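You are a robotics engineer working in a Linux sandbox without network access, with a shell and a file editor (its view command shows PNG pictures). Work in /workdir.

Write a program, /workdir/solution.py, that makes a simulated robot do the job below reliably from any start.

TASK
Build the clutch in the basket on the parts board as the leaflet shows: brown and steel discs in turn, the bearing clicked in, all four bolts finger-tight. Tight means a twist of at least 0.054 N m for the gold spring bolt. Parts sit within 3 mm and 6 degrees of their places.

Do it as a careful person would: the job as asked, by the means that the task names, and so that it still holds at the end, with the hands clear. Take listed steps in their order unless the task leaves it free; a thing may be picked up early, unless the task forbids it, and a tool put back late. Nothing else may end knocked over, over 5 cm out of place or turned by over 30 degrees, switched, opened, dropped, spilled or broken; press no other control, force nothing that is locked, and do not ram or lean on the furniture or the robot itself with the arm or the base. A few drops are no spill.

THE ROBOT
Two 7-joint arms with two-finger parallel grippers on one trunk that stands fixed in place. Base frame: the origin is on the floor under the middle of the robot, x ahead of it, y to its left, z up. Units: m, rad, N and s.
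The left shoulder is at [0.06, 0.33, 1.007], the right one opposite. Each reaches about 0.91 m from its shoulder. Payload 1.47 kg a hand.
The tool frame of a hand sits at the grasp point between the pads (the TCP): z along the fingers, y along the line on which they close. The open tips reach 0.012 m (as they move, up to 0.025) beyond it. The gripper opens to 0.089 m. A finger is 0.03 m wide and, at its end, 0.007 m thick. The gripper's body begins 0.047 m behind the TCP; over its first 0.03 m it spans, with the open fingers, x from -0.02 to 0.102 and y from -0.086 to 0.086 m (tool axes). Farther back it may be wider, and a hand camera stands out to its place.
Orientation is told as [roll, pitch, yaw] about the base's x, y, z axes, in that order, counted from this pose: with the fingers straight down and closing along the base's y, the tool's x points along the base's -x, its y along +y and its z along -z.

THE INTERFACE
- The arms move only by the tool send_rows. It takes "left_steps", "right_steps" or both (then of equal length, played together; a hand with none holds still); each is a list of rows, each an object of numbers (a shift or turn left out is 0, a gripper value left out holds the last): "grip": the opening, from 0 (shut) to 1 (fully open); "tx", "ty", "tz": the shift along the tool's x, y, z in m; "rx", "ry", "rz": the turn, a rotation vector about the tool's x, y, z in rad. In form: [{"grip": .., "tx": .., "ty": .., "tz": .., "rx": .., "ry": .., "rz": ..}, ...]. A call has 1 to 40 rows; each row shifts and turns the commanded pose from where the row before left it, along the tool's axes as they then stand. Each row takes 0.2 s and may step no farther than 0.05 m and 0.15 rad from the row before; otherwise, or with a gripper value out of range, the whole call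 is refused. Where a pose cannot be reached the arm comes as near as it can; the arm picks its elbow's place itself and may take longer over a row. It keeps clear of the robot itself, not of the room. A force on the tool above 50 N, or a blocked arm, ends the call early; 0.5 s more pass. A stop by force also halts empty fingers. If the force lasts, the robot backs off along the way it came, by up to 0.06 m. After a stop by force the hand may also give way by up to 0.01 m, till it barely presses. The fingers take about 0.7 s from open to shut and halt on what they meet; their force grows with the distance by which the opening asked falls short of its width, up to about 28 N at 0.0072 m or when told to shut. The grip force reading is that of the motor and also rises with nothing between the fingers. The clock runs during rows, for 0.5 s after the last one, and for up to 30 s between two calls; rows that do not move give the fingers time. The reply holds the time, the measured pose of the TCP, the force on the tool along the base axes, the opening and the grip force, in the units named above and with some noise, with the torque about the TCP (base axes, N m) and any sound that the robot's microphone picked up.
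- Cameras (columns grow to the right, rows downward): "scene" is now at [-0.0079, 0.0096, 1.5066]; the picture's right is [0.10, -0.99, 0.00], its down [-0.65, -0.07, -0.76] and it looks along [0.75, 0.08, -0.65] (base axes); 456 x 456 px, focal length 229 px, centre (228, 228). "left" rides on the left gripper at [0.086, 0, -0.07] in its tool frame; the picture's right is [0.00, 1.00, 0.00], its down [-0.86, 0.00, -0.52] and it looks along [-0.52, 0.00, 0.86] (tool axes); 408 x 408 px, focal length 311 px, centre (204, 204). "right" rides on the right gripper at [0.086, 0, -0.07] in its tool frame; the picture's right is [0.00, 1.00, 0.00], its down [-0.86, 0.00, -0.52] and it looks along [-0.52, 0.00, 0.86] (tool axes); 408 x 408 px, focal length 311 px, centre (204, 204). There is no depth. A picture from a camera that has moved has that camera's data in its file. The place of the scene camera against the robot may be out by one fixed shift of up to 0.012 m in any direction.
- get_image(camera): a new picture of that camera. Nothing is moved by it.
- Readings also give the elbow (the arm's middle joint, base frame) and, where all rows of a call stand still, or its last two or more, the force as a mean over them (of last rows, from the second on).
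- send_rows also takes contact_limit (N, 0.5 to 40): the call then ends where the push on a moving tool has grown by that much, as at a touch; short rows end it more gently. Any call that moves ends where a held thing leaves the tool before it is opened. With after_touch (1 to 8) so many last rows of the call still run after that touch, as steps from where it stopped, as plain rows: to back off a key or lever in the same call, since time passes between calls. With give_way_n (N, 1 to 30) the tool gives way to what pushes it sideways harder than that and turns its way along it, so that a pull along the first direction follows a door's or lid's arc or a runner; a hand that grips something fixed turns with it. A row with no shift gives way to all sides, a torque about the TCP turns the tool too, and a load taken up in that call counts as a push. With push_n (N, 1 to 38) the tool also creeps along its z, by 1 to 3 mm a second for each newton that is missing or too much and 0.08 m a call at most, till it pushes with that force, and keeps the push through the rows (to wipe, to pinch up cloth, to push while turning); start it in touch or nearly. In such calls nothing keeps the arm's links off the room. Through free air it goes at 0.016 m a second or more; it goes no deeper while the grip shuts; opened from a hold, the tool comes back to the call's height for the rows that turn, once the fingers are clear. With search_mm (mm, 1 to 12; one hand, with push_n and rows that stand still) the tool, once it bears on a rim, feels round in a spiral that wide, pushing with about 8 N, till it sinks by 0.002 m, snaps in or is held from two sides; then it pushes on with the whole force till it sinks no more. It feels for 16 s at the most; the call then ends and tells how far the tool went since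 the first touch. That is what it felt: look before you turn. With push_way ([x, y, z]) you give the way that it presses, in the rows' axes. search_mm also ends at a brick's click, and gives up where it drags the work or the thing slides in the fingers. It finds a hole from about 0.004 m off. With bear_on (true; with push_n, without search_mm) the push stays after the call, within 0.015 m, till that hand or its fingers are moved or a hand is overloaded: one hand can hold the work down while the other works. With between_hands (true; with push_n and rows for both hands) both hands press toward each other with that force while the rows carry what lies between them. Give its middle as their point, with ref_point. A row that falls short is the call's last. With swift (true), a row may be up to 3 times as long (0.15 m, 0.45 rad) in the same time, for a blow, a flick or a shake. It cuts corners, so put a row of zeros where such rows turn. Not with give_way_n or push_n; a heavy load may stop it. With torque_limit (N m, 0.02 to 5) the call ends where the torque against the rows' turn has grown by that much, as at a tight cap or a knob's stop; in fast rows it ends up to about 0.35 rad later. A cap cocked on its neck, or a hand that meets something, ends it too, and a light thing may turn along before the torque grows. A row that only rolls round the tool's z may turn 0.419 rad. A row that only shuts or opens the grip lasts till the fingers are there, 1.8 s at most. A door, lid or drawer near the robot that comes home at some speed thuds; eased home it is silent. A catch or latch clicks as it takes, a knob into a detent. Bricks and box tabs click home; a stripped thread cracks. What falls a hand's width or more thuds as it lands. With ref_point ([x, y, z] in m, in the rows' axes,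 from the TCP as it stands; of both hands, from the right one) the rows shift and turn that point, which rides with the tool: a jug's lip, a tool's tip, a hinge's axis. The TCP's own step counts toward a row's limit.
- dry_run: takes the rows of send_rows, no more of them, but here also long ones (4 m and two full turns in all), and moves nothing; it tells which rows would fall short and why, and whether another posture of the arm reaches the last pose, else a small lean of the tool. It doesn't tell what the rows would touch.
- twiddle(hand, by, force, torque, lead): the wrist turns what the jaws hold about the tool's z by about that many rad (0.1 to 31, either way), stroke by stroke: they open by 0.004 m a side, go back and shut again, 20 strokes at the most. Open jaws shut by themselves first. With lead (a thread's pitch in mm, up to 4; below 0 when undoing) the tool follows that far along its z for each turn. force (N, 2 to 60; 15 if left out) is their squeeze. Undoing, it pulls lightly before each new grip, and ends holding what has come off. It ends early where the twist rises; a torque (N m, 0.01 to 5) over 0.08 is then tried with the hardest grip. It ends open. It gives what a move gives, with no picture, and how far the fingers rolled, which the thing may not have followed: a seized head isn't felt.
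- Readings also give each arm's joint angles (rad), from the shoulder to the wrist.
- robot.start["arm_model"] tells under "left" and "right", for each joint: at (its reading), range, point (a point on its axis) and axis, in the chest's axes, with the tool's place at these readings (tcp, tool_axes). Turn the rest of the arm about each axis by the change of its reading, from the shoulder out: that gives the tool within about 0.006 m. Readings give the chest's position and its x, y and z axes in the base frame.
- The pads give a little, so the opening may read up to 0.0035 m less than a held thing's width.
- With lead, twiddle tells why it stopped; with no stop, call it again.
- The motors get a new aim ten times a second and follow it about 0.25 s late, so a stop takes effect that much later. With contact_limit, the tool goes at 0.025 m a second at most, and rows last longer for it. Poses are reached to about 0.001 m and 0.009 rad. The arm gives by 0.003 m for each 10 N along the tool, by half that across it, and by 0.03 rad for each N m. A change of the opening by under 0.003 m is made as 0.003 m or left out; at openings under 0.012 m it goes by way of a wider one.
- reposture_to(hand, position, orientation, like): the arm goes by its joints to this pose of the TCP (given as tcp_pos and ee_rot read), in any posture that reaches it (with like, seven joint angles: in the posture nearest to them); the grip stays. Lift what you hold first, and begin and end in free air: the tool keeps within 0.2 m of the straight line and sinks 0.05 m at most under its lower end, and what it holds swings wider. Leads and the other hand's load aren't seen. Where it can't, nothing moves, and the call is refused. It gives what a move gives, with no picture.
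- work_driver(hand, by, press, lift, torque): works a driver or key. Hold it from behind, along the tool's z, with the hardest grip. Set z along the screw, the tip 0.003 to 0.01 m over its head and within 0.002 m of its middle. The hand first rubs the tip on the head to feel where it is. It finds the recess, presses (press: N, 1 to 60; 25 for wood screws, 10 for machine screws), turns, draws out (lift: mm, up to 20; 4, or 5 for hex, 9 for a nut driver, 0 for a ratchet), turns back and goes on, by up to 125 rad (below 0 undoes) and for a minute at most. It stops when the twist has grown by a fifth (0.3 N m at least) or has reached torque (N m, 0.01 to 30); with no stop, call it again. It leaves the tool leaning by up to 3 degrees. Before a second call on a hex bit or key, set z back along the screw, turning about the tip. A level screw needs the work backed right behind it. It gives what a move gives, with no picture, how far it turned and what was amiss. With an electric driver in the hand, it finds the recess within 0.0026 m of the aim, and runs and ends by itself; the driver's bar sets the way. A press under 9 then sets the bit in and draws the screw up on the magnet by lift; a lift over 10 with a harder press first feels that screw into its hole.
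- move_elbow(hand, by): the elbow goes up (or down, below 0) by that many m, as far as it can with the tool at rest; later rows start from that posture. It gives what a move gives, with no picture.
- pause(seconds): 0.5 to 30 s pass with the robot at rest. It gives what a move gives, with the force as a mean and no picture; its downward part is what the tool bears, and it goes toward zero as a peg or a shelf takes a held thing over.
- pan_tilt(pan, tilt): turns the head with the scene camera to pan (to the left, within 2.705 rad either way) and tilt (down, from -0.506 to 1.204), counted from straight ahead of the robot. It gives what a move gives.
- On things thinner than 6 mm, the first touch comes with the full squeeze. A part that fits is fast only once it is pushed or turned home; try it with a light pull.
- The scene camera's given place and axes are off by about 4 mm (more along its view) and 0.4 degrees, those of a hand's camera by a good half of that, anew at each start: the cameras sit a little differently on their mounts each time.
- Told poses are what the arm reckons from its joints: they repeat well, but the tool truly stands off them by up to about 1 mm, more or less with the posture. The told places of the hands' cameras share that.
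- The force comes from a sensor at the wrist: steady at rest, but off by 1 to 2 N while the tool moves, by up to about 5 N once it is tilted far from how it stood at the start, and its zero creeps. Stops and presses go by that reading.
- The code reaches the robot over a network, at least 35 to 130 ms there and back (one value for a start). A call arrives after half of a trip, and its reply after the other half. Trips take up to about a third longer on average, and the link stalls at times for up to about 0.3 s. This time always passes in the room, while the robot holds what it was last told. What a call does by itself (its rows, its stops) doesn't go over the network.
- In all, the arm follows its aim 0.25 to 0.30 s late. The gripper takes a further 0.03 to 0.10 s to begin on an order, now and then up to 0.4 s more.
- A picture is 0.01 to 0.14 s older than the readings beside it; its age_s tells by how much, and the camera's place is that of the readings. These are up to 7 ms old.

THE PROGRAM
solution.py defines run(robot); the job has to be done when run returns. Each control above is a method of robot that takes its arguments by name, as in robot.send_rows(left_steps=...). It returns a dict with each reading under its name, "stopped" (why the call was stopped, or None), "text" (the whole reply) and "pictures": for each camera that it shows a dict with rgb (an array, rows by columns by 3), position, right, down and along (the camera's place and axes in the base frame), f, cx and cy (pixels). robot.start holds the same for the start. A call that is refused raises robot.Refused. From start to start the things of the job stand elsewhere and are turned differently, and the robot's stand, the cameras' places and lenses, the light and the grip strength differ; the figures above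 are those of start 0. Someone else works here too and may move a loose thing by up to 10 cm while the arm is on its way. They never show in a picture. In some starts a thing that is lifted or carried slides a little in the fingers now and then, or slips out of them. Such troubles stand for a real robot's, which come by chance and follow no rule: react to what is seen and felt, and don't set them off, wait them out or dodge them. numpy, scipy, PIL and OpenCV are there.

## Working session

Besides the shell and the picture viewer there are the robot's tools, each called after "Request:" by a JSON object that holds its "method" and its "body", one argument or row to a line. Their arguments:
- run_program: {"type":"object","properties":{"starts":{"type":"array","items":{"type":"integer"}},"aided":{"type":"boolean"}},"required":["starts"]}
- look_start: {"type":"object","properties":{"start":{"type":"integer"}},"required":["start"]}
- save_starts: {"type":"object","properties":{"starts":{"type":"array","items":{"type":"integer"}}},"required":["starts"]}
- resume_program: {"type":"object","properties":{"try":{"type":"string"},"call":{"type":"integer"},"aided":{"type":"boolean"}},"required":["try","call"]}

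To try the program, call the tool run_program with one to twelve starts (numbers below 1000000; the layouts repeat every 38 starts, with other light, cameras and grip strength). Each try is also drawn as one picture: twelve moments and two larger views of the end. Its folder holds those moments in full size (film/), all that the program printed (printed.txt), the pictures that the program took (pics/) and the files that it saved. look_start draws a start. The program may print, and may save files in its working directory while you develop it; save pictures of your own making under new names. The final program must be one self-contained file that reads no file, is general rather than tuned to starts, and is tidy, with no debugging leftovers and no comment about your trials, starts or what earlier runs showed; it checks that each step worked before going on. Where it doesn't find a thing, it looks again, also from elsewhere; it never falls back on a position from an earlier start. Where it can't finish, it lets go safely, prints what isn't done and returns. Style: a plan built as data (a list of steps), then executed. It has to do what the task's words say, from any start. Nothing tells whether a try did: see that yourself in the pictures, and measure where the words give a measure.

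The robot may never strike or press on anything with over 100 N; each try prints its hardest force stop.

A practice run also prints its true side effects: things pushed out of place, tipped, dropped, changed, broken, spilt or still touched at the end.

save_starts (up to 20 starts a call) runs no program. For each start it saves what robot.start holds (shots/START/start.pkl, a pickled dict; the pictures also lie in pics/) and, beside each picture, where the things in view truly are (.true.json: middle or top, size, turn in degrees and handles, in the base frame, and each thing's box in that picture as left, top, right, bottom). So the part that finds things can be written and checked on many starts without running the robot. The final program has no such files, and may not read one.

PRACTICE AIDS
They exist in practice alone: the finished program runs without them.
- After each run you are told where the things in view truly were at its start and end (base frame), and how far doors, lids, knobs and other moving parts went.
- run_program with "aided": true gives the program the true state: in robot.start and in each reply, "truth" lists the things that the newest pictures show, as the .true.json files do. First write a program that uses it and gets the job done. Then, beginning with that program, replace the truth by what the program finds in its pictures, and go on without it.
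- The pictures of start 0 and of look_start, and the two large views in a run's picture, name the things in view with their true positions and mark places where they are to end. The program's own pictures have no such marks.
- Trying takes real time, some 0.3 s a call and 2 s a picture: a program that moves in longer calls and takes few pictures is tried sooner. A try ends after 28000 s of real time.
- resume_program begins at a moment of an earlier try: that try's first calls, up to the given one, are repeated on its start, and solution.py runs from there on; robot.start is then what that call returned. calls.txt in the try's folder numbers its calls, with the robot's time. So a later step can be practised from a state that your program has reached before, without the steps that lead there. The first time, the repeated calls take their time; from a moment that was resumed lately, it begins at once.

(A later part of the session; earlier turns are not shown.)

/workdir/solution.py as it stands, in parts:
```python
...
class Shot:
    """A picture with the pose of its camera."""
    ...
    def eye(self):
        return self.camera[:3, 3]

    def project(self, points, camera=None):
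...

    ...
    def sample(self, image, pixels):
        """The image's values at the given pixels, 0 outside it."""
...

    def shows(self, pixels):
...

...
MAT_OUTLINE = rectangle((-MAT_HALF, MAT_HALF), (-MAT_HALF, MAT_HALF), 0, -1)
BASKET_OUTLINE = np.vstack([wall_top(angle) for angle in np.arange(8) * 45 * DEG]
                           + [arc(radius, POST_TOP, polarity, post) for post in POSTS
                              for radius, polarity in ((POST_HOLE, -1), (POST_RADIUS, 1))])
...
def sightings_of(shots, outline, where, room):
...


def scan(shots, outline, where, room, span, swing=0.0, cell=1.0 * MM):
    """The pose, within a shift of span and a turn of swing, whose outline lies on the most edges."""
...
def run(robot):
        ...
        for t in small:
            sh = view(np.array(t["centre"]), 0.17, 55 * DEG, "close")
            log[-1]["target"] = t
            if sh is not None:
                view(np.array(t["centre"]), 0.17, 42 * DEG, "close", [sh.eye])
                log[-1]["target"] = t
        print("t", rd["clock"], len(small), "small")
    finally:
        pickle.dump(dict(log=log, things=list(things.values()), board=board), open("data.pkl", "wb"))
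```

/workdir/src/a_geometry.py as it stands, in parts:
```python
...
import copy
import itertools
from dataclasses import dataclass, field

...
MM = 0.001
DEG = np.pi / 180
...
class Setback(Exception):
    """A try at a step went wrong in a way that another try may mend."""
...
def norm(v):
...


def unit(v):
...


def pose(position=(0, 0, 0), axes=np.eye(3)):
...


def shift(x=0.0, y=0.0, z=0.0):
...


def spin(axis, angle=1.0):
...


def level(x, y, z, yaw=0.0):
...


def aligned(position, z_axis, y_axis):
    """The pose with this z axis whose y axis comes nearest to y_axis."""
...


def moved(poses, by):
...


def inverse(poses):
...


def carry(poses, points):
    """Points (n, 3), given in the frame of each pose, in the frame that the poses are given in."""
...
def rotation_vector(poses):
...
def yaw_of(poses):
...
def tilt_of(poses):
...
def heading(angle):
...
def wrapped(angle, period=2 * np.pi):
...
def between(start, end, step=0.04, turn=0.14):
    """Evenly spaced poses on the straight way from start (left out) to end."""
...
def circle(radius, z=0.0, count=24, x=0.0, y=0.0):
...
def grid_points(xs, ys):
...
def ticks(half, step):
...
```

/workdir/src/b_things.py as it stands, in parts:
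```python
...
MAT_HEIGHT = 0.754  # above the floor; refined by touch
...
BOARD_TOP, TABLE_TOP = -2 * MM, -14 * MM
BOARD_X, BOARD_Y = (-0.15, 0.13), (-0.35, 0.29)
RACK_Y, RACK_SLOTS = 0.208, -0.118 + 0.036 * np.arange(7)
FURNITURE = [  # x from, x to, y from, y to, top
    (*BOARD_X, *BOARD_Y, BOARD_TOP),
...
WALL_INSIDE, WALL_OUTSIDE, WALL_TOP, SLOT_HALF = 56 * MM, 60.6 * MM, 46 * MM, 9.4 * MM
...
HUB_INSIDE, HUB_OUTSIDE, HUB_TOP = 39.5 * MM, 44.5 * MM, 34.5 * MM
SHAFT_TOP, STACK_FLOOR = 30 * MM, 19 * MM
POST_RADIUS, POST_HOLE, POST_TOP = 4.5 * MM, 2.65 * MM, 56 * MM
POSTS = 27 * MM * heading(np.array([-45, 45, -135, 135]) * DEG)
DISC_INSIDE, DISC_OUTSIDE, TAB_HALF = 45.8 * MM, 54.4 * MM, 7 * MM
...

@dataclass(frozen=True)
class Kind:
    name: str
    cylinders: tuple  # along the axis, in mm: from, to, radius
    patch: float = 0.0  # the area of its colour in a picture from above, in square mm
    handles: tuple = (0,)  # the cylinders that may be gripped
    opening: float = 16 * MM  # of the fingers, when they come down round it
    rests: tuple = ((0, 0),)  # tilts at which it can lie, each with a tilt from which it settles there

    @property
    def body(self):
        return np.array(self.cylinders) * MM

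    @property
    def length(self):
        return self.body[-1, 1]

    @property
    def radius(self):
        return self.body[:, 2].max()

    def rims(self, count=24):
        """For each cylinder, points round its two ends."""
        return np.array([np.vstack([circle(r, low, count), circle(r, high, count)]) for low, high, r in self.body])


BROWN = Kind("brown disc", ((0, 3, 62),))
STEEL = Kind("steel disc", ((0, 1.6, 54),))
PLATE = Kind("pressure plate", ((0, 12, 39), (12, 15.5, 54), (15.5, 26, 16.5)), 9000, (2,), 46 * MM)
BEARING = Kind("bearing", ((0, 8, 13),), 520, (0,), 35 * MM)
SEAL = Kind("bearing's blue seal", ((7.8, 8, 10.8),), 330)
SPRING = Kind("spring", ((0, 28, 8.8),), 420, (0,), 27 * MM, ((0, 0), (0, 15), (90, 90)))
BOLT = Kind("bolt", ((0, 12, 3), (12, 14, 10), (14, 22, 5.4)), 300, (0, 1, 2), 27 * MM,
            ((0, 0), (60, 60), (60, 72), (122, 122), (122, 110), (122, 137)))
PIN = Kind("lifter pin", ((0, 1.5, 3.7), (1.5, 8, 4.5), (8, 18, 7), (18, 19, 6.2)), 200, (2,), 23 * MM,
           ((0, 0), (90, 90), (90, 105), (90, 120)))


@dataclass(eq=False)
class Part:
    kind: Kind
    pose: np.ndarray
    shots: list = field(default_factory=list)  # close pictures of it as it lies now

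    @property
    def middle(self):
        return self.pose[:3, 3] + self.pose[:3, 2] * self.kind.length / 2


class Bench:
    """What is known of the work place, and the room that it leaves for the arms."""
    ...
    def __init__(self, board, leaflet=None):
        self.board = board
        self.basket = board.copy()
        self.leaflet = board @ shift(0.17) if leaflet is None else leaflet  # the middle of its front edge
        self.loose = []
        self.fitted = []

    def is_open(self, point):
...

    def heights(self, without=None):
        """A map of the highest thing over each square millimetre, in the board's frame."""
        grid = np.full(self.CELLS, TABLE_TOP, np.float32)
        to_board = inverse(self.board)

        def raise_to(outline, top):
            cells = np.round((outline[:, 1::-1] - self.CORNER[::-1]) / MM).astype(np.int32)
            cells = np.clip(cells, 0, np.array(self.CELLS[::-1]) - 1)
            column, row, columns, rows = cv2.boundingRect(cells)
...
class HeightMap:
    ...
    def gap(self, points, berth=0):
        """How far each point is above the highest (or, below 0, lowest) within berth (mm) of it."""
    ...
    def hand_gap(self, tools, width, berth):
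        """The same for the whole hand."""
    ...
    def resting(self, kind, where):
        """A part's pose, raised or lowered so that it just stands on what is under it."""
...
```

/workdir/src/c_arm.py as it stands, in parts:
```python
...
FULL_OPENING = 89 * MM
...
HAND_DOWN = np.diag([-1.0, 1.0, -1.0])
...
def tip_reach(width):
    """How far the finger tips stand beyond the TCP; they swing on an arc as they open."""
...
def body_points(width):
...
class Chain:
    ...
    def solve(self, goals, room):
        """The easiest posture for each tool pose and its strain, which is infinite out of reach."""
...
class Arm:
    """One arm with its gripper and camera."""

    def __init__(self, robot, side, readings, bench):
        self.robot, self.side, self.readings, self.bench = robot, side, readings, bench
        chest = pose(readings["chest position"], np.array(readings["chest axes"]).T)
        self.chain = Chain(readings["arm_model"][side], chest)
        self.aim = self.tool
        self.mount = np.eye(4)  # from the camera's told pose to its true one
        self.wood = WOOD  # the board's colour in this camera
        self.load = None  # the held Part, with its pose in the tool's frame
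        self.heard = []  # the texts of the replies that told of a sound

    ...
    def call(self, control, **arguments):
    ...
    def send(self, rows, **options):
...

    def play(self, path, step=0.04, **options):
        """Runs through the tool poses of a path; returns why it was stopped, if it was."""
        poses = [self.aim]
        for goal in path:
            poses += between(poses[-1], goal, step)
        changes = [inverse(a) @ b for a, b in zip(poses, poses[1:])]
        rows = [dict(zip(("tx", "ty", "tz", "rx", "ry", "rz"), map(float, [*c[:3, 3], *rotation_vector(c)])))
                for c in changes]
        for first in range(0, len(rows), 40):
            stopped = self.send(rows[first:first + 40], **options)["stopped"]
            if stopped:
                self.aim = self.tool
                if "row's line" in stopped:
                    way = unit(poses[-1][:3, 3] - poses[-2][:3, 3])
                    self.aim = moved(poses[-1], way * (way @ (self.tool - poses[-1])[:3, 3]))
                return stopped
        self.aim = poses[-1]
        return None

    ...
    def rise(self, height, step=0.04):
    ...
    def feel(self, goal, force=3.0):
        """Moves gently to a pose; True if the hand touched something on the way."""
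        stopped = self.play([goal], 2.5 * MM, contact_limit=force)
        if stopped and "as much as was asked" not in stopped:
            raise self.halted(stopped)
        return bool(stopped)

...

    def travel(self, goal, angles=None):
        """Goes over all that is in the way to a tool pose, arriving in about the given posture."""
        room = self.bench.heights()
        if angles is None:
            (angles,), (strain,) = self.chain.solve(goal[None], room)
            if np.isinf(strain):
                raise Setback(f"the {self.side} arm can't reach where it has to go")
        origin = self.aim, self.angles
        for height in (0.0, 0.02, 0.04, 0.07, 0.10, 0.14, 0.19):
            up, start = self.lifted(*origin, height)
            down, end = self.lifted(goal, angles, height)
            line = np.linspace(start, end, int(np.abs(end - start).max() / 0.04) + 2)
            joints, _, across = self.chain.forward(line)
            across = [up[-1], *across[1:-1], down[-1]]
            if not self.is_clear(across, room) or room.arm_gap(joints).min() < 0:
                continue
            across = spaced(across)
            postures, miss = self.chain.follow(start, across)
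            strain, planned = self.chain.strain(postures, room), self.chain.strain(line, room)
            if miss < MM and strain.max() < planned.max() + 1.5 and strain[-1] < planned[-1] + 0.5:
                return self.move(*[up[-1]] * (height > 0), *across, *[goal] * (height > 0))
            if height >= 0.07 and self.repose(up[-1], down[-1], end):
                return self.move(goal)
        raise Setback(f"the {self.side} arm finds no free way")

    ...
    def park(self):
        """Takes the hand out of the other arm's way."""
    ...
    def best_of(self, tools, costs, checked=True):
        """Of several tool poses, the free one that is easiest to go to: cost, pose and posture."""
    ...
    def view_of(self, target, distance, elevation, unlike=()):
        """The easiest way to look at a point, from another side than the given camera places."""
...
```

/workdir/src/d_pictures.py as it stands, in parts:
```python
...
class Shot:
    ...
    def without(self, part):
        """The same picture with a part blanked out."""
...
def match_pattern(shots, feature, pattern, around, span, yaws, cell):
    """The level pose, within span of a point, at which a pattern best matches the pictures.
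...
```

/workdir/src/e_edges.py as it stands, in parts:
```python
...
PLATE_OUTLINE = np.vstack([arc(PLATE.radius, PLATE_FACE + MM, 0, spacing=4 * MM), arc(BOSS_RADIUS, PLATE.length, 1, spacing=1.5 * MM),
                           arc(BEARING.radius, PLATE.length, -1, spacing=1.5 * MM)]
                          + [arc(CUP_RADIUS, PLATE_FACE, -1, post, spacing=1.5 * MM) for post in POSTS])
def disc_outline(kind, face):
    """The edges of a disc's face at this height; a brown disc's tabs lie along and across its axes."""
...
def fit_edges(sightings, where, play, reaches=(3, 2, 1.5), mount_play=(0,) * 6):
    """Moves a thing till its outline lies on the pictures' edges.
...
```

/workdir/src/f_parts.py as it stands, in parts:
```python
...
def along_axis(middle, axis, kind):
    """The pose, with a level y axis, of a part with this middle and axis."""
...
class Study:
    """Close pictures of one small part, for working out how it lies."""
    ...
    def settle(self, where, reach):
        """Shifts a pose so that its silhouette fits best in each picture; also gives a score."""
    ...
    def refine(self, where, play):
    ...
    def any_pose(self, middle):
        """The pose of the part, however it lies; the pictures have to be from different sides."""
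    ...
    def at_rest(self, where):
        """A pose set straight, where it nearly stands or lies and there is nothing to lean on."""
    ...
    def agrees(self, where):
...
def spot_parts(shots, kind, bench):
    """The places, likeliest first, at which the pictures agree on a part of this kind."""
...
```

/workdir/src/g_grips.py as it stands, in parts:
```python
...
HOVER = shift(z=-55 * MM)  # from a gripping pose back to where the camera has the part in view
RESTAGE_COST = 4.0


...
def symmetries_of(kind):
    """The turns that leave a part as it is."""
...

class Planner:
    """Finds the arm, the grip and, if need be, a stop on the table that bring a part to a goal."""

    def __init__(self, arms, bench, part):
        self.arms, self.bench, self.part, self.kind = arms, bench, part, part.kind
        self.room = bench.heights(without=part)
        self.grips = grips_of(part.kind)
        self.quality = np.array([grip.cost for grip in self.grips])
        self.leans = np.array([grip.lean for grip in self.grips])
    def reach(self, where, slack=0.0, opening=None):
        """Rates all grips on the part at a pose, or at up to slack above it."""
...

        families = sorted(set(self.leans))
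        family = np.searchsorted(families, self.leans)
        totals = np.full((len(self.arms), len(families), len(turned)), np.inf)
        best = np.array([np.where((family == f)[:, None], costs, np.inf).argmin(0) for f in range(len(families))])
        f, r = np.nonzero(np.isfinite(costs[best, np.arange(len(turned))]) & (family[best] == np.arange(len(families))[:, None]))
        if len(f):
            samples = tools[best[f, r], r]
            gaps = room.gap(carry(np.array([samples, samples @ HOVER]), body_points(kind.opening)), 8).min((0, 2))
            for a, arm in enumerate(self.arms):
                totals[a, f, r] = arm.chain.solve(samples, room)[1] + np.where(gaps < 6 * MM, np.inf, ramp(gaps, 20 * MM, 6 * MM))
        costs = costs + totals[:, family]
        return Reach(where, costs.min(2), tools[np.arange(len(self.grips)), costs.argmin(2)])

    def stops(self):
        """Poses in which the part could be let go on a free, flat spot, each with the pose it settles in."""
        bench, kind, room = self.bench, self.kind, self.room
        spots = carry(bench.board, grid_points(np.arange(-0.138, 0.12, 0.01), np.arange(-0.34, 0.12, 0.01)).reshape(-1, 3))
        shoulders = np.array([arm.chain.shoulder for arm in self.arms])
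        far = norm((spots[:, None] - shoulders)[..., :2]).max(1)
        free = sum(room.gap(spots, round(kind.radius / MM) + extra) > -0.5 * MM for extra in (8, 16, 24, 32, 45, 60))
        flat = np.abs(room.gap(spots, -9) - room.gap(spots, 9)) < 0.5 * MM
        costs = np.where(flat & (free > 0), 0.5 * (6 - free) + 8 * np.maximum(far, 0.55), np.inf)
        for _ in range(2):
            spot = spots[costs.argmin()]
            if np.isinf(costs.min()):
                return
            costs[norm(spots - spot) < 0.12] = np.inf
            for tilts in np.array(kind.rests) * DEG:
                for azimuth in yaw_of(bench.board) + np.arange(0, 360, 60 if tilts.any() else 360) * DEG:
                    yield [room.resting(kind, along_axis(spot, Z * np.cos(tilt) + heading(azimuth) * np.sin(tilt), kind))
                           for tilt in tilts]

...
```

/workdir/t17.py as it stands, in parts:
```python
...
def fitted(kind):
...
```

```bash
cd /workdir && python3 - <<'EOF'
s=open('src/g_grips.py').read()
i=s.index('    def stops(self):')
s=s[:i]+'''    @functools.cached_property
    def stops(self):
        """Ways to let the part go on a free spot, each rated as it then lies and as it is let go."""
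        kind, stops = self.kind, []
        for spot, azimuth in itertools.product(self.bench.free_spots(kind, self.room), np.arange(0, 360, 60)):
            def lying(tilt):
                axis = Z * np.cos(tilt * DEG) + heading(yaw_of(self.bench.board) + azimuth * DEG) * np.sin(tilt * DEG)
                return self.room.resting(kind, along_axis(spot, axis, kind))

            for rest, releases in kind.rests:
                if rest or not azimuth:
                    settled = self.reach(lying(rest))
                stops += [(settled, self.reach(lying(tilt), 3 * MM), abs(tilt - rest) / 12) for tilt in releases if tilt or not azimuth]
        return stops

    def next_move(self, goal, slack):
        """The next move of the part on its way to a goal, or to up to slack above it."""
        pick, fit = self.reach(self.part.pose), self.reach(goal, slack, LET_GO)
        options = [(fit.costs + (self.leans / (25 * DEG)) ** 2, fit, None)]
        if (pick.costs + self.quality + options[0][0]).min() > RESTAGE_COST + 1.5:
            for _ in range(3):
                to_go = np.min([costs for costs, _, _ in options], 0) + self.quality
                options[1:] = [(release.costs + risk + RESTAGE_COST + (settled.costs + to_go).min(), release, settled.where)
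                               for settled, release, risk in self.stops]
        totals = np.array([costs for costs, _, _ in options]) + pick.costs + self.quality
        for index in np.argsort(totals, axis=None)[:200]:
            option, a, g = np.unravel_index(index, totals.shape)
            arm, (_, release, settled) = self.arms[a], options[option]
            tools = np.array([pick.tools[a, g], release.tools[a, g]])
            if np.isfinite(totals[option, a, g]) and np.isfinite(arm.chain.solve(np.vstack([tools, tools @ HOVER]), self.room)[1]).all():
                return Move(arm, self.grips[g], *(tools @ inverse(self.grips[g].tool)), settled, totals[option, a, g])
        raise Setback(f"no grip takes the {self.kind.name} from where it lies")
'''
s=s.replace('''class Planner:''','''@dataclass
class Move:
    arm: Arm
    grip: Grip
    start: np.ndarray  # the part's pose as it is taken
    end: np.ndarray  # and as it is let go
    settled: np.ndarray  # where it then comes to lie; None if that is its goal
    cost: float


class Planner:''')
s=s.replace("RESTAGE_COST = 4.0\n","LET_GO = 4.5 * MM  # by how much the fingers open in the basket\nRESTAGE_COST = 4.0\n")
s=s.replace('''            gaps = room.gap(carry(np.array([samples, samples @ HOVER]), body_points(kind.opening)), 8).min((0, 2))
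''','''            gaps = np.minimum(room.gap(carry(samples, body_points(kind.opening)), 8).min(1),
                              room.hand_gap(samples @ HOVER, kind.opening, 3))
''')
open('src/g_grips.py','w').write(s)
s=open('src/a_geometry.py').read()
s=s.replace("import itertools\n","import functools\nimport itertools\n")
open('src/a_geometry.py','w').write(s)
s=open('src/b_things.py').read()
s=s.replace("rests: tuple = ((0, 0),)  # tilts at which it can lie, each with a tilt from which it settles there","rests: tuple = ((0, (0,)),)  # tilts at which it can lie, each with tilts from which it settles there")
s=s.replace("((0, 0), (0, 15), (90, 90)))","((0, (0, 15)), (90, (90,))))")
s=s.replace("((0, 0), (60, 60), (60, 72), (122, 122), (122, 110), (122, 137)))","((0, (0,)), (60, (60, 72)), (122, (122, 137))))")
s=s.replace("((0, 0), (90, 90), (90, 105), (90, 120)))","((0, (0,)), (90, (90, 105, 120))))")
s=s.replace('''    def heights(self''','''    def free_spots(self, kind, room):
        """Up to two flat spots on the board with room for a part, as near to the robot as may be."""
        spots = carry(self.board, grid_points(np.arange(-0.138, 0.12, 0.01), np.arange(-0.34, 0.12, 0.01)).reshape(-1, 3))
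        free = sum(room.gap(spots, round(kind.radius / MM) + extra) > -0.5 * MM for extra in (8, 16, 24, 32, 45, 60))
        flat = np.abs(room.gap(spots, -9) - room.gap(spots, 9)) < 0.5 * MM
        far = np.hypot(spots[:, 0] - 0.06, np.abs(spots[:, 1]) + 0.33)  # from the farther shoulder
        costs = np.where(flat & (free > 0), 8 * np.maximum(far, 0.55) - 0.5 * free, np.inf)
        chosen = []
        while len(chosen) < 2 and np.isfinite(costs.min()):
            chosen.append(spots[costs.argmin()])
            costs[norm(spots - chosen[-1]) < 0.12] = np.inf
        return chosen

    def heights(self''')
open('src/b_things.py','w').write(s)
EOF
cat > src/h_eyes.py <<'EOF'


# --------------------------------------------------------------------------- looking round

SMALL_PARTS = {PLATE: 1, BEARING: 1, SPRING: 4, BOLT: 4, PIN: 1}
SURVEY = [(-0.08, -0.33), (0.11, -0.33), (0.11, -0.13), (-0.08, -0.13), (-0.10, 0.06), (0.11, 0.06)]


class Worker:
    """The robot with what it knows of the bench: finds things and measures them."""

    def __init__(self, robot):
        self.robot, self.readings = robot, dict(robot.start)
        self.bench = Bench(level(0.6, 0.1, MAT_HEIGHT))
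        self.both = [Arm(robot, side, self.readings, self.bench) for side in ("left", "right")]
        self.arms = []  # those whose cameras are calibrated
        self.active = None

    def use(self, arm):
        """Makes room for one arm to work."""
        if arm is not self.active:
            for other in self.both:
                if other is not arm:
                    other.park()
            self.active = arm
        return arm

    def easiest(self, rate, arms=None):
        """Of the arms, the one for which rate(arm) gives the least cost: arm, tool pose, posture."""
        rated = [(*rate(arm), arm) for arm in arms or self.arms]
        cost, tool, angles, arm = min(rated, key=lambda option: option[0] + 1.5 * (option[3] is not self.active))
        if np.isinf(cost):
            raise Setback("no arm reaches where it is needed")
        return self.use(arm), tool, angles

    def look(self, target, distance, elevation, unlike=(), arms=None):
        """Takes a picture of a point, from another side than the given pictures."""
        eyes = [shot.eye for shot in unlike]
        arm, tool, angles = self.easiest(lambda arm: arm.view_of(target, distance, elevation * DEG, eyes), arms)
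        arm.travel(tool, angles, FULL_OPENING)
        return arm.shoot()

    def find_board(self):
        """Finds the board roughly with the scene camera, turning the head if it must."""
        for pan, tilt in (None, None), (0.2, 0.8), (0.7, 0.8), (-0.4, 0.8):
            if pan is not None:
                self.robot.pan_tilt(pan=pan, tilt=tilt)
            shot = Shot(self.robot.get_image(camera="scene")["pictures"]["scene"])
            board, match = match_pattern([shot], woodiness, board_pattern, np.array([0.6, 0.1, MAT_HEIGHT]), 0.6,
                                         ticks(75 * DEG, 5 * DEG), 8 * MM)
            if match > 0.5:
                return self.bench.set_board(board)
        raise Setback("the parts board isn't in sight")

    def calibrate(self, arm):
        """Finds how a hand's camera sits on its mount, by rolling the wrist over the basket."""
        bench = self.bench
        target = bench.basket[:3, 3] + 0.04 * Z
        outward, tilts = unit((target - arm.chain.shoulder) * (1, 1, 0)), np.arange(0, 50, 5)[:, None] * DEG
        tools = [aligned(target - 0.09 * way, way, np.cross(outward, Z)) for way in outward * np.sin(tilts) - Z * np.cos(tilts)]
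        cost, tool, angles = arm.best_of(np.array(tools), 3 * tilts[:, 0])
        if np.isinf(cost):
            return []
        shots, sense = [], np.sign(arm.chain.axes[6] @ arm.chain.tool_axes[:, 2])
        for wrist in np.linspace(2.4, -2.4, 5) * np.copysign(1, arm.angles[6]):
            goal = tool @ spin(Z, sense * (wrist - angles[6]))
            if bench.heights().hand_gap(goal[None], FULL_OPENING, 6)[0] > 12 * MM:
                self.use(arm).travel(goal, np.append(angles[:6], wrist), FULL_OPENING)
                shots.append(arm.shoot())
        if len(shots) < 3:
            return []
        board, _ = match_pattern(shots, woodiness, mat_pattern, bench.board[:3, 3], 0.04, yaw_of(bench.board) + ticks(8 * DEG, DEG), 2 * MM)
        for outline, play, reaches in (MAT_OUTLINE, 10, (10, 5, 3, 2)), (np.vstack([MAT_OUTLINE, BASKET_OUTLINE]), 3, (3, 2, 1.5, 1.5)):
            sightings = sightings_of(shots, outline, board, Bench(board).heights())
            board, share, change = fit_edges(sightings, board, (play, play, 1, 0.3, 0.3, 2), reaches, (3, 3, 3, 0.4, 0.4, 0.4))
            arm.mount = arm.mount @ change
        if share < 0.55:
            arm.mount = np.eye(4)
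            raise Setback(f"the {arm.side} camera doesn't show the basket clearly")
        bench.set_board(level(*board[:3, 3], yaw_of(board)))
        ring = carry(bench.board, np.array([point for point in circle(0.115, BOARD_TOP, 100) if point[1] < 0.1]))
        colours = np.vstack([shot.sample(shot.rgb, shot.project(ring))[shot.shows(shot.project(ring))] for shot in shots]) + 4
        arm.wood = np.median(np.log(colours[:, ::2] / colours[:, 1:2]), 0)
        return shots

    def get_bearings(self, _):
        """Finds board, leaflet and parts, and calibrates the hands' cameras."""
        self.find_board()
        shots = [shot for arm in self.both for shot in self.calibrate(arm)]
        self.arms = [arm for arm in self.both if any(shot.arm is arm for shot in shots)]
        if not self.arms:
            raise Setback("no arm reaches the basket")
        self.find_leaflet(shots)
        self.survey()

    def find_leaflet(self, shots):
        board = self.bench.board
        leaflet, match = match_pattern(shots, paleness, leaflet_pattern, (board @ shift(0.2, 0, TABLE_TOP))[:3, 3], 0.09,
                                       yaw_of(board) + ticks(24 * DEG, 2 * DEG), 5 * MM)
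        if match > 0.6:
            self.bench.leaflet = leaflet

    def survey(self):
        """Looks over the board and round it, and notes where small parts lie."""
        bench, shots = self.bench, []
        for x, y in SURVEY:
            shots.append(self.look((bench.board @ shift(x, y))[:3, 3], 0.28, 70))
        self.find_leaflet(shots)
        bench.loose = [part for part in bench.loose if part.kind not in SMALL_PARTS]
        for kind, count in SMALL_PARTS.items():
            missing = count - sum(part.kind is kind for part in bench.fitted)
            for rank, (likelihood, middle) in enumerate(spot_parts(shots, kind, bench)):
                if missing and (rank < missing or likelihood > 0.2):
                    bench.loose.append(Part(kind, pose(middle - kind.length / 2 * Z)))

    def find(self, kind):
        """A loose part of this kind, with its pose measured from close by."""
        for surveyed in False, True:
            if surveyed:
                self.survey()
            for part in [part for part in self.bench.loose if part.kind is kind]:
                if self.inspect(part):
                    return part
                self.bench.loose.remove(part)
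        raise Setback(f"no {kind.name} is to be seen")

    def inspect(self, part):
        """Works out from two close pictures how a part lies; False if they don't show it."""
        shots = [self.look(part.middle, 0.17, 55)]
        for elevation in 38, 60:
            shots.append(self.look(part.middle, 0.17, elevation, shots, [shots[0].arm]))
            for pair in itertools.combinations(shots, 2):
                where = self.make_out(part, pair) if pair[1] is shots[-1] else None
                if where is not None:
                    part.pose, part.shots = where, list(pair)
                    return True
        return False

    def make_out(self, part, shots):
        room = self.bench.heights(without=part)
        if part.kind is PLATE:
            where = room.resting(PLATE, pose(part.middle))
            where = scan(sightings_of(shots, PLATE_OUTLINE, where, None), where, 12 * MM, 45 * DEG, 1.5 * MM, 27 * MM)
            return self.measure_plate(shots, where)
        study = Study(part.kind, shots, room)
        where = study.any_pose(part.middle)
        return where if study.agrees(where) else None

    def measure_plate(self, shots, where, play=(3, 3, 2, 1, 1, 5)):
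        """The plate's pose, from near the given one; None if the pictures don't show it there."""
        bench = Bench(self.bench.board, self.bench.leaflet)
        bench.basket, bench.loose = self.bench.basket, [Part(PLATE, where)]
        where, share, _ = fit_edges(sightings_of(shots, PLATE_OUTLINE, where, bench.heights()), where, play, (5, 3, 2, 1.5))
        return where if share > 0.35 else None

    def confirm(self, part, shot):
        """Measures a part once more with the picture that the hand takes just before it grips."""
        shots = [other for other in part.shots if other.arm is shot.arm] + [shot]
        if part.kind is PLATE:
            where = self.measure_plate([shot], part.pose)
        else:
            room = self.bench.heights(without=part)
            study = Study(part.kind, shots, room)
            where = study.at_rest(study.refine(study.settle(part.pose, 6)[1], (3, 3, 3, 4, 4, 0)))
            where = where if Study(part.kind, [shot], room).agrees(where) else None
        if where is None:
            raise Setback(f"the {part.kind.name} is no longer where it was")
        return where

    def measure_basket(self, shot):
        """Measures the basket as the arm of this picture sees it in its present posture."""
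        bench, room = self.bench, self.bench.heights()
        where = bench.basket
        for span in 0, 12 * MM:
            sightings = sightings_of([shot], BASKET_OUTLINE, where, room)
            where = scan(sightings, where, span, span / 0.08)
            found, share, _ = fit_edges(sightings, where, (3, 3, 1.5, 0, 0, 2), (5, 3, 2, 1.5))
            if share > 0.45:
                bench.basket = found
                return
        raise Setback("the basket isn't where it was")
EOF
cat > src/i_work.py <<'EOF'


# --------------------------------------------------------------------------- fitting the parts

@dataclass(frozen=True)
class Socket:
    """Levels in the basket, for the lower end of a part on its way in."""
    rim: float  # the highest thing that it can catch on
    inside: float  # below this it is in
    slack: float  # it may be let go so far above its seat


SOCKETS = {PLATE: Socket(POST_TOP, 46 * MM, 18 * MM), BEARING: Socket(50.3 * MM, 48.3 * MM, 2.5 * MM),
           SPRING: Socket(POST_TOP, 36 * MM, 7 * MM), BOLT: Socket(POST_TOP, 53.8 * MM, 2 * MM),
           PIN: Socket(52 * MM, 48 * MM, 2.5 * MM)}
PROBES = np.vstack([np.zeros(3), circle(1.1 * MM, count=6), carry(spin(Z, 30 * DEG), circle(2.1 * MM, count=6))])
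DISC_BITE, DISC_PITCH = 6.5 * MM, 22 * DEG
TIGHT_TORQUE, TIGHT_BOLT = 0.10, 43 * MM


class Fitter(Worker):
    """The skills that put the clutch together."""

    def level_of(self, where):
        return where[2, 3] - self.bench.basket[2, 3]

    def overhead(self, point, tips, width, yaws, arms=None):
        """The easiest arm and pose, fingers straight down, with the tips at a level over a point of the basket."""
        tools = [self.bench.basket @ level(*point[:2], tips + tip_reach(width), yaw) @ pose(axes=HAND_DOWN) for yaw in yaws]
        return self.easiest(lambda arm: arm.best_of(np.array(tools), 0, checked=False), arms)

    def hover_over(self, arm, tool, angles, width):
        """Looks at the basket from over a tool pose in it; gives that pose anew, and the picture."""
        local = inverse(self.bench.basket) @ tool
        arm.travel(tool @ HOVER, angles, width)
        shot = arm.shoot()
        self.measure_basket(shot)
        return self.bench.basket @ local, shot

    # ----- small parts

    def grasp(self, arm, part, where, tool, width):
        """Comes down on a part, whose pose is where, shuts the fingers on it and lifts it."""
        arm.move(moved(tool, 30 * MM * Z), moved(tool, 9 * MM * Z), step=0.02)
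        if arm.feel(tool, 4):
            arm.rise(0.5 * MM)
            if (arm.tool - tool)[2, 3] > 2.5 * MM:
                raise Setback(f"the fingers met something on their way to the {part.kind.name}")
        if abs(arm.grip(0) - width + 0.5 * MM) > min(2.5 * MM, 0.5 * width):
            arm.grip(part.kind.opening)
            raise Setback(f"the fingers missed the {part.kind.name}")
        self.bench.loose.remove(part)
        arm.load = Part(part.kind, inverse(arm.aim) @ where)

    def take(self, part, move):
        arm = self.use(move.arm)
        arm.travel(move.start @ move.grip.tool @ HOVER, width=part.kind.opening)
        shot = arm.shoot()
        if part.shots[0].arm is not arm:
            part.shots = [self.look(part.middle, 0.17, 50, [shot], [arm])]
            return self.take(part, move)
        where = nearest_alike(self.confirm(part, shot), move.start, part.kind)
        self.grasp(arm, part, where, where @ move.grip.tool, move.grip.width)
        arm.rise(30 * MM, 0.01)

    def put_down(self, arm, where):
        """Sets the held part down on the board."""
        tool, kind = where @ inverse(arm.load.pose), arm.load.kind
        arm.travel(moved(tool, 30 * MM * Z))
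        arm.move(moved(tool, 6 * MM * Z), step=0.015)
        arm.feel(moved(tool, -4 * MM * Z))
        arm.let_go(kind.opening)
        arm.rise(35 * MM, 0.01)

    def insert(self, move, seat):
        """Lowers the held part into its place, feeling round for the way in, and lets it go."""
        arm, bench = move.arm, self.bench
        kind, socket = arm.load.kind, SOCKETS[arm.load.kind]
        end = inverse(bench.basket) @ move.end
        above = moved(end, (socket.rim + 3 * MM - end[2, 3]) * Z)
        hover = bench.basket @ above @ inverse(arm.load.pose) @ shift(z=-30 * MM)
        arm.travel(hover)
        shot = arm.shoot()
        self.measure_basket(shot.without(Part(kind, arm.tool @ arm.load.pose)))
        for probe in PROBES:
            start, goal = (bench.basket @ moved(where, probe) @ inverse(arm.load.pose) for where in (above, end))
            arm.move(start, step=0.015)
            arm.feel(moved(goal, -2 * MM * Z))
            if self.level_of(arm.tool @ arm.load.pose) < socket.inside:
                break
            arm.move(start)
        else:
            raise Setback(f"the {kind.name} doesn't go in")
        arm.let_go(move.grip.width + LET_GO)
        arm.rise(20 * MM, 0.01)
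        bench.fitted.append(Part(kind, pose(seat)))
        arm.travel(arm.aim @ shift(z=-35 * MM))
        arm.grip(FULL_OPENING)
        arm.shoot()

    def fit_part(self, step):
        """Brings a small part or the plate to its seat, by way of the board if it has to be turned."""
        part = self.find(step.kind)
        planner = Planner(self.arms, self.bench, part)
        for _ in range(6):
            move = planner.next_move(self.bench.basket @ pose(step.seat), SOCKETS[step.kind].slack)
            self.take(part, move)
            if move.settled is None:
                return self.insert(move, step.seat)
            self.put_down(move.arm, move.end)
            part.pose = move.settled
            self.bench.loose.insert(0, part)
            if not self.inspect(part):
                raise Setback(f"the {step.kind.name} didn't stay where it was put down")
        raise Setback(f"the {step.kind.name} can't be turned the right way up")

    def click_bearing(self, step):
        """Presses the bearing home with the shut finger tips."""
        arm, tool, angles = self.overhead(step.seat, step.seat[2] + BEARING.length, 0, np.arange(4) * 90 * DEG)
        tool, _ = self.hover_over(arm, tool, angles, FULL_OPENING)
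        arm.grip(0)
        arm.move(moved(tool, 6 * MM * Z), step=0.02)
        touched = arm.feel(moved(tool, -3 * MM * Z))
        for force in (30, 37) if touched else ():
            if not self.clicked():
                arm.send([{}] * 15, push_n=force)
        arm.send([{"tz": -0.01}] * 5)
        arm.aim = arm.tool
        if not self.clicked():
            raise Setback("the bearing didn't click")
        self.bench.fitted[-1].pose = pose(step.seat)

    def clicked(self):
        return any("snap" in sound or "click" in sound for arm in self.both for sound in arm.heard)

    def tighten_bolt(self, step):
        """Turns a bolt in by its head until it is finger-tight, and feels that it is down."""
        flange, width = BOLT.body[1, 1], 16 * MM
        arm, tool, angles = self.overhead(step.seat, step.seat[2] + flange, width, np.arange(12) * 30 * DEG)
        tool, _ = self.hover_over(arm, tool, angles, width)

        def bolt_level():
            arm.feel(moved(arm.aim, (tool[2, 3] - 3 * MM - arm.aim[2, 3]) * Z))
            found = self.level_of(arm.tool) - tip_reach(width) - flange
            arm.rise(1.5 * MM)
            return found

        arm.move(moved(tool, 20 * MM * Z), step=0.02)
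        if bolt_level() > SOCKETS[BOLT].inside:
            raise Setback("the bolt isn't in its hole")
        for _ in range(6):
            stopped = arm.call("twiddle", hand=arm.side, by=15, lead=1.0, torque=TIGHT_TORQUE)["stopped"]
            if stopped:
                break
        arm.aim = arm.tool
        arm.grip(width)
        arm.rise(2 * MM)
        down = bolt_level() < step.seat[2] + 1.8 * MM
        arm.rise(40 * MM)
        if not (stopped and "twist" in stopped and down):
            raise Setback("the bolt isn't tight")
        self.bench.fitted[-1].pose = pose(step.seat)

    # ----- discs

    def take_disc(self, kind):
        """Draws a disc out of the rack by the top of its rim."""
        bench = self.bench
        disc = next(part for part in bench.loose if part.kind is kind)
        rim = shift(0, 0, DISC_OUTSIDE - DISC_BITE)
        leans = np.repeat(np.arange(0, 18, 2.5), 2) * DEG
        grips = np.array([rim @ spin(Y, -lean) @ aligned(tip_reach(kind.length) * Z, -Z, side * X)
                          for lean, side in zip(leans, itertools.cycle((-1, 1)))])
        centre = level(*disc.middle, yaw_of(bench.board))
        arm, tool, angles = self.easiest(lambda arm: arm.best_of(centre @ grips @ shift(z=-40 * MM), 40 * leans, checked=False))
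        grip = inverse(disc.pose) @ tool @ shift(z=40 * MM)
        arm.travel(tool @ spin(Z, -np.sign(angles[6]) * 55 * DEG), width=kind.opening)
        shot = arm.shoot()
        face = kind.length * (disc.pose[:3, 2] @ (shot.eye - disc.middle) > 0)
        where, share, _ = fit_edges(sightings_of([shot], disc_outline(kind, face), disc.pose, None), disc.pose, (2, 2, 2, 1, 1, 1), (4, 3, 2, 1.5))
        tool = moved(disc.pose @ grip, Part(kind, where).middle - disc.middle)
        arm.move(tool @ shift(z=-40 * MM))
        held = moved(tool @ aligned((0, 0, tip_reach(kind.length) + DISC_OUTSIDE - DISC_BITE), Y, Z) @ shift(z=-kind.length / 2), 0)
        self.grasp(arm, disc, held, tool, kind.length)
        arm.move(arm.aim @ shift(z=-35 * MM), step=0.01)
        return arm

    def lay_disc(self, arm, offset, far_edge):
        """Slants the held disc over the basket, sets its far edge down and lets it drop."""
        bench, kind = self.bench, arm.load.kind
        middle = arm.load.middle
        tools = np.array([bench.basket @ spin(Z, azimuth) @ shift(*far_edge) @ spin(Y, DISC_PITCH) @ shift(-DISC_OUTSIDE)
                          @ aligned((0, 0, 0), X, side * Z) @ pose(-middle)
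                          for azimuth in offset + np.arange(8) * 45 * DEG for side in (-1, 1)])
        blocked = bench.heights().gap(carry(tools, body_points(0.01)), 6).min(1) < 5 * MM
        _, hover, angles = self.easiest(lambda arm: arm.best_of(moved(tools, 35 * MM * Z), np.where(blocked, np.inf, 0), checked=False), [arm])
        local = inverse(bench.basket) @ moved(hover, -35 * MM * Z)
        arm.travel(hover, angles)
        self.measure_basket(arm.shoot().without(Part(kind, arm.tool @ arm.load.pose)))
        tool = bench.basket @ local
        arm.move(moved(tool, 30 * MM * Z))
        if arm.feel(tool, 4) and (arm.tool - tool)[2, 3] > 4 * MM:
            raise Setback(f"the {kind.name} catches on the basket")
        arm.let_go(9 * MM)
        arm.move(arm.aim @ shift(z=-20 * MM), step=3 * MM)

    def look_into_basket(self, yaws=np.arange(8) * 45 * DEG):
        arm, tool, angles = self.overhead((0, 0), 40 * MM, FULL_OPENING, yaws)
        return self.hover_over(arm, tool, angles, FULL_OPENING)[1]

    def fit_steel(self, step):
        arm = self.take_disc(STEEL)
        self.lay_disc(arm, 22.5 * DEG, (DISC_OUTSIDE - 1.4 * MM, 0, step.seat[2] + 2.5 * MM))
        self.look_into_basket()
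        self.bench.fitted.append(Part(STEEL, pose(step.seat)))

    def fit_brown(self, step):
        bench = self.bench
        arm = self.take_disc(BROWN)
        self.lay_disc(arm, 0.0, (DISC_OUTSIDE - 0.5 * MM, 0, WALL_TOP - 0.7 * MM))
        disc = Part(BROWN, bench.basket @ level(0, 0, WALL_TOP, 22.5 * DEG))
        bench.loose.insert(0, disc)
        shot = self.look_into_basket(np.arange(4) * 90 * DEG + 22.5 * DEG)
        where = bench.basket @ level(0, 0, WALL_TOP, 22.5 * DEG)
        sightings = sightings_of([shot], disc_outline(BROWN, BROWN.length), where, None)
        where = scan(sightings, where, 10 * MM, 6 * DEG)
        disc.pose, share, _ = fit_edges(sightings, where, (2, 2, 0.5, 0, 0, 3))
        arm = shot.arm
        square = wrapped(yaw_of(arm.aim) - yaw_of(bench.basket), 90 * DEG)
        turn = wrapped(yaw_of(bench.basket) - yaw_of(disc.pose) + square, 45 * DEG) - square
        end = aligned(bench.basket[:3, 3], -Z, spin(Z, -square)[:3, :3] @ arm.aim[:3, 1])
        start = pose((*disc.middle[:2], end[2, 3]), (spin(Z, -turn) @ end)[:3, :3])
        arm.grip(63 * MM)
        arm.move(moved(start, 90 * MM * Z), moved(start, 72 * MM * Z))
        arm.feel(moved(start, 59.2 * MM * Z), 4)
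        arm.grip(80 * MM)
        arm.move(moved(start, 62.7 * MM * Z))
        arm.move(*between(arm.aim, moved(end, 62.7 * MM * Z), turn=0.06))
        arm.feel(moved(end, 54.2 * MM * Z))
        arm.grip(56 * MM)
        bench.loose.remove(disc)
        arm.rise(55 * MM)
        arm.grip(FULL_OPENING)
        arm.shoot()
        bench.fitted.append(Part(BROWN, pose(step.seat)))

    # ----- when something goes wrong

    def make_safe(self):
        """Puts down what is held and lifts the hands."""
        for arm in self.both:
            arm.aim = arm.tool
            if arm is self.active:
                arm.rise(30 * MM, 0.01)
EOF
cat > src/j_plan.py <<'EOF'


# --------------------------------------------------------------------------- the plan

@dataclass(frozen=True)
class Step:
    name: str
    skill: object  # a method of Fitter
    kind: Kind = None
    seat: tuple = (0, 0, 0)  # of the part's lower end, in the basket's frame


def disc_step(layer):
    seat = 0, 0, STACK_FLOOR + layer // 2 * (BROWN.length + STEEL.length) + layer % 2 * BROWN.length
    kind, skill = (STEEL, Fitter.fit_steel) if layer % 2 else (BROWN, Fitter.fit_brown)
    return Step(f"{kind.name} {layer // 2 + 1}", skill, kind, seat)


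PLAN = [
    Step("finding the parts", Fitter.get_bearings),
    *[disc_step(layer) for layer in range(7)],
    Step("pressure plate", Fitter.fit_part, PLATE, (0, 0, 24.3 * MM)),
    Step("bearing", Fitter.fit_part, BEARING, (0, 0, 45 * MM)),
    Step("clicking the bearing in", Fitter.click_bearing, BEARING, (0, 0, 43.8 * MM)),
    *[Step(f"spring {n}", Fitter.fit_part, SPRING, (x, y, 26 * MM)) for n, (x, y, _) in enumerate(POSTS, 1)],
    *[step for n, (x, y, _) in enumerate(POSTS, 1)
      for step in (Step(f"bolt {n}", Fitter.fit_part, BOLT, (x, y, 49 * MM)),
                   Step(f"tightening bolt {n}", Fitter.tighten_bolt, BOLT, (x, y, 43 * MM)))],
    Step("lifter pin", Fitter.fit_part, PIN, (0, 0, 44 * MM)),
]
TRIES = 3


def attempt(fitter, step):
    """Tries a step until it has worked; False if it won't."""
    for _ in range(TRIES):
        try:
            step.skill(fitter, step)
            return True
        except Setback as setback:
            print(f"{step.name}: {setback}")
            fitter.make_safe()
    return False


def run(robot):
    fitter = Fitter(robot)
    for number, step in enumerate(PLAN):
        if not attempt(fitter, step):
            print("Not done:", ", ".join(step.name for step in PLAN[number:]))
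            break
    for arm in fitter.both:
        arm.park()
EOF
python3 - <<'EOF'
s=open('/workdir/src/b_things.py').read()
s=s.replace("SHAFT_TOP, STACK_FLOOR = 30 * MM, 19 * MM","SHAFT_TOP, STACK_FLOOR = 30 * MM, 19.5 * MM")
s=s.replace("np.array([-45, 45, -135, 135])","np.array([45, -135, -45, 135])")
s=s.replace('''        self.board = board
        self.basket = board.copy()
        self.leaflet = board @ shift(0.17) if leaflet is None else leaflet  # the middle of its front edge
        self.loose = []
        self.fitted = []
''','''        self.board, self.basket = board, board
        self.leaflet = board @ shift(0.17) if leaflet is None else leaflet  # the middle of its front edge
        self.loose = []  # Parts, with poses in the base frame
        self.fitted = []  # Parts, with poses in the basket's frame

    def set_board(self, board):
        """Takes the board to be at this pose, with the discs in its rack."""
        self.__init__(board)
        for kind, slot, height in RACK:
            self.loose.append(Part(kind, board @ shift(slot, RACK_Y, height) @ spin(Y, 90 * DEG)
                                   @ level(0, 0, -kind.length / 2, 22.5 * DEG)))
''')
s=s.replace("RACK_Y, RACK_SLOTS = 0.208, -0.118 + 0.036 * np.arange(7)\n","")
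s=s.replace('''@dataclass(eq=False)
class Part''','''RACK_Y = 0.208
RACK = [(BROWN, x, 0.056) for x in (-0.010, -0.046, -0.082, -0.118)] + [(STEEL, x, 0.051) for x in (0.026, 0.062, 0.098)]


@dataclass(eq=False)
class Part''')
s=s.replace("(90, (90, 105, 120))))\n\n\nRACK_Y","(90, (90, 105, 120))))\n\nRACK_Y")
open('/workdir/src/b_things.py','w').write(s)
s=open('/workdir/src/c_arm.py').read()
s=s.replace('''    def play(self''','''    def let_go(self, width):
        self.load = None
        self.grip(width)

    def play(self''')
s=s.replace('''    def travel(self, goal, angles=None):
        """Goes over all that is in the way to a tool pose, arriving in about the given posture."""
        room = self.bench.heights()
''','''    def travel(self, goal, angles=None, width=None):
        """Goes over all that is in the way to a tool pose, arriving in about the given posture."""
        if width is not None:
            self.travel(goal, angles)
            if abs(self.width - width) > MM:
                self.grip(width)
            return
        room = self.bench.heights()
''')
open('/workdir/src/c_arm.py','w').write(s)
s=open('/workdir/src/g_grips.py').read()
s=s.replace('''@dataclass
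class Reach''','''def nearest_alike(where, like, kind):
    """The same placing of a part as where, turned as nearly as it can be like another pose."""
    if kind is PLATE:
        return min(where @ symmetries_of(kind), key=lambda turned: norm(rotation_vector(inverse(like) @ turned)))
    axis = where[:3, 2] * np.sign(where[:3, 2] @ like[:3, 2])
    return aligned(Part(kind, where).middle - axis * kind.length / 2, axis, like[:3, 1])


@dataclass
class Reach''')
open('/workdir/src/g_grips.py','w').write(s)
EOF
cat > dev/h.py <<'EOF'


# ---- development harness
import pickle, time, traceback, base64, inspect as _inspect
LOG = []; STATE = dict(step="", calls=0); TRUTH = {}
np.set_printoptions(precision=2, suppress=True, linewidth=200)
def _note(reply):
    tr = reply.get("truth") if hasattr(reply, "get") else None
    if tr is not None:
        TRUTH["now"] = tr["things"] if isinstance(tr, dict) else tr
class Counted:
    def __init__(self, robot): self._r = robot; self.start = robot.start; self.Refused = robot.Refused
    def __getattr__(self, name):
        def f(**kw):
            STATE["calls"] += 1
            r = getattr(self._r, name)(**kw); _note(r)
            if "heard" in r.get("text", "") or (r.get("stopped") and "as much as was asked" not in r["stopped"]):
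                t = r["text"]; print("   !", STATE["calls"], name, (r.get("stopped") or "")[:60], t[t.find("heard"):][:50].replace("\n", " ") if "heard" in t else "")
            return r
        return f
_shoot = Arm.shoot
def shoot(self):
    self.call("pause", seconds=0.5)
    pic = self.robot.get_image(camera=self.side)["pictures"][self.side]
    if "truth" in self.robot.start or TRUTH: self.call("pause", seconds=0.5)
    meta = {k: v for k, v in pic.items() if k != "rgb"}
    b = self.bench
    LOG.append(dict(tag=_inspect.stack()[1].function + "<" + _inspect.stack()[2].function, step=STATE["step"], side=self.side, meta=meta, call=STATE["calls"],
                    png=cv2.imencode(".png", np.uint8(pic["rgb"]))[1], width=self.width, tool=self.tool, mount=self.mount, wood=self.wood,
                    truth=TRUTH.get("now"), board=b.board, basket=b.basket, leaflet=b.leaflet,
                    loose=[(p.kind.name, p.pose) for p in b.loose], fitted=[(p.kind.name, p.pose) for p in b.fitted],
                    load=self.load and (self.load.kind.name, self.load.pose)))
    return Shot(pic, self)
Arm.shoot = shoot
_next = Planner.next_move
def next_move(self, goal, slack):
    m = _next(self, goal, slack)
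    t = lambda w: 180.4 - tilt_of(w @ m.grip.tool) / DEG
    if m.settled is not None or abs(m.grip.lean) > 0.01 or tilt_of(self.part.pose) > 0.1:
        print("   move %s tilt %d: %s lean %d w%d tools %d/%d -> %s c%.1f" % (self.kind.name, tilt_of(self.part.pose) / DEG + .5, m.arm.side, round(m.grip.lean / DEG), m.grip.width / MM, t(m.start), t(m.end),
          "seat" if m.settled is None else round(tilt_of(m.end) / DEG), m.cost))
    return m
Planner.next_move = next_move
_feel = Arm.feel
def feel(self, goal, force=3.0):
    r = _feel(self, goal, force)
    lvl = lambda w: (w[2, 3] - self.bench.basket[2, 3]) / MM
    STATE["feel"] = STATE.get("feel", "") + (" %s%.1f" % ("T" if r else "-", lvl(self.tool @ self.load.pose) if self.load else lvl(self.tool) - tip_reach(self.width) / MM))
    return r
Arm.feel = feel
def summary(f, step):
    out = []
    for t in TRUTH.get("now") or []:
        c = carry(inverse(f.bench.basket), np.array([t["centre"]]))[0]
        if step.kind and step.kind.name.split()[0][:5] in t["name"] and norm(c[:2] - step.seat[:2]) < 0.015:
            out.append((c[2], "%s t%d y%d" % (np.round((c - step.seat) / MM - step.kind.length / 2 / MM * Z, 1), t["tilt"], t["yaw"])))
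    return max(out)[1] if out else ""
def snapshot(f):
    b = f.bench
    return pickle.dumps(dict(calls=STATE["calls"], board=b.board, basket=b.basket, leaflet=b.leaflet, loose=[(p.kind.name, p.pose) for p in b.loose], fitted=[(p.kind.name, p.pose) for p in b.fitted],
        arms=[(a.mount, a.wood, a.heard, a in f.arms, a is f.active) for a in f.both], readings={k: f.readings[k] for k in ("arm_model", "chest position", "chest axes")}))
def restore(robot, blob):
    s = pickle.loads(base64.b64decode(blob)); K = {k.name: k for k in (BROWN, STEEL, PLATE, BEARING, SPRING, BOLT, PIN)}
    robot.start = {**s["readings"], **robot.start}; STATE["calls"] = s["calls"]
    f = Fitter(robot); b = f.bench
    b.board, b.basket, b.leaflet = s["board"], s["basket"], s["leaflet"]
    b.loose = [Part(K[n], p) for n, p in s["loose"]]; b.fitted = [Part(K[n], p) for n, p in s["fitted"]]
    for a, (a.mount, a.wood, a.heard, ok, act) in zip(f.both, s["arms"]):
        if ok: f.arms.append(a)
        if act: f.active = a
    return f
RESUME = None; FIRST = 0; LAST = 99; SKIP = ()
def run(robot):
    robot = Counted(robot); states = {}
    f = restore(robot, RESUME) if RESUME else Fitter(robot)
    try:
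        for n, step in list(enumerate(PLAN))[FIRST:LAST + 1]:
            if any(s in step.name for s in SKIP): continue
            STATE["step"] = step.name; STATE["feel"] = ""; states[n] = snapshot(f)
            ok = attempt(f, step)
            print(n, step.name, "" if ok else "FAILED", "c%d t%d" % (STATE["calls"], f.readings["clock"]), STATE["feel"][:90], "|", summary(f, step))
            if not ok: break
        else:
            states[n + 1] = snapshot(f)
            for arm in f.both: arm.park()
    except Exception:
        print(traceback.format_exc()[-900:])
    finally:
        pickle.dump(dict(log=LOG, states=states), open("data.pkl", "wb"))
EOF
cat > dev.sh <<'EOF'
#!/bin/bash
# dev.sh "python settings" [try step] : builds src + harness; with try/step embeds that state and prints the call number
cd /workdir; echo "$1" > /tmp/settings.py
if [ -n "$2" ]; then python3 - "$2" "$3" >> /tmp/settings.py <<'PY'
import sys,pickle,base64
b=pickle.load(open(f'/workdir/runs/{sys.argv[1]}/data.pkl','rb'))['states'][int(sys.argv[2])]
print('RESUME=%r; FIRST=%s'%(base64.b64encode(b),sys.argv[2])); print('call',pickle.loads(b)['calls'],file=sys.stderr)
PY
fi
./build.sh dev/h.py /tmp/settings.py; python3 -c "exec(open('solution.py').read())" && wc -l solution.py
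EOF
chmod +x dev.sh; cat build.sh; ./dev.sh "LAST=3"; python3 -m pyflakes solution.py 2>&1 | head
```

```text
#!/bin/bash
# build.sh [extra files]: concatenates src/*.py (+ extras) into solution.py
cd /workdir; cat src/[a-z]_*.py "$@" > solution.py; python -c "import ast;ast.parse(open('/workdir/solution.py').read())"
1844 solution.py
python3.13: No module named pyflakes
```

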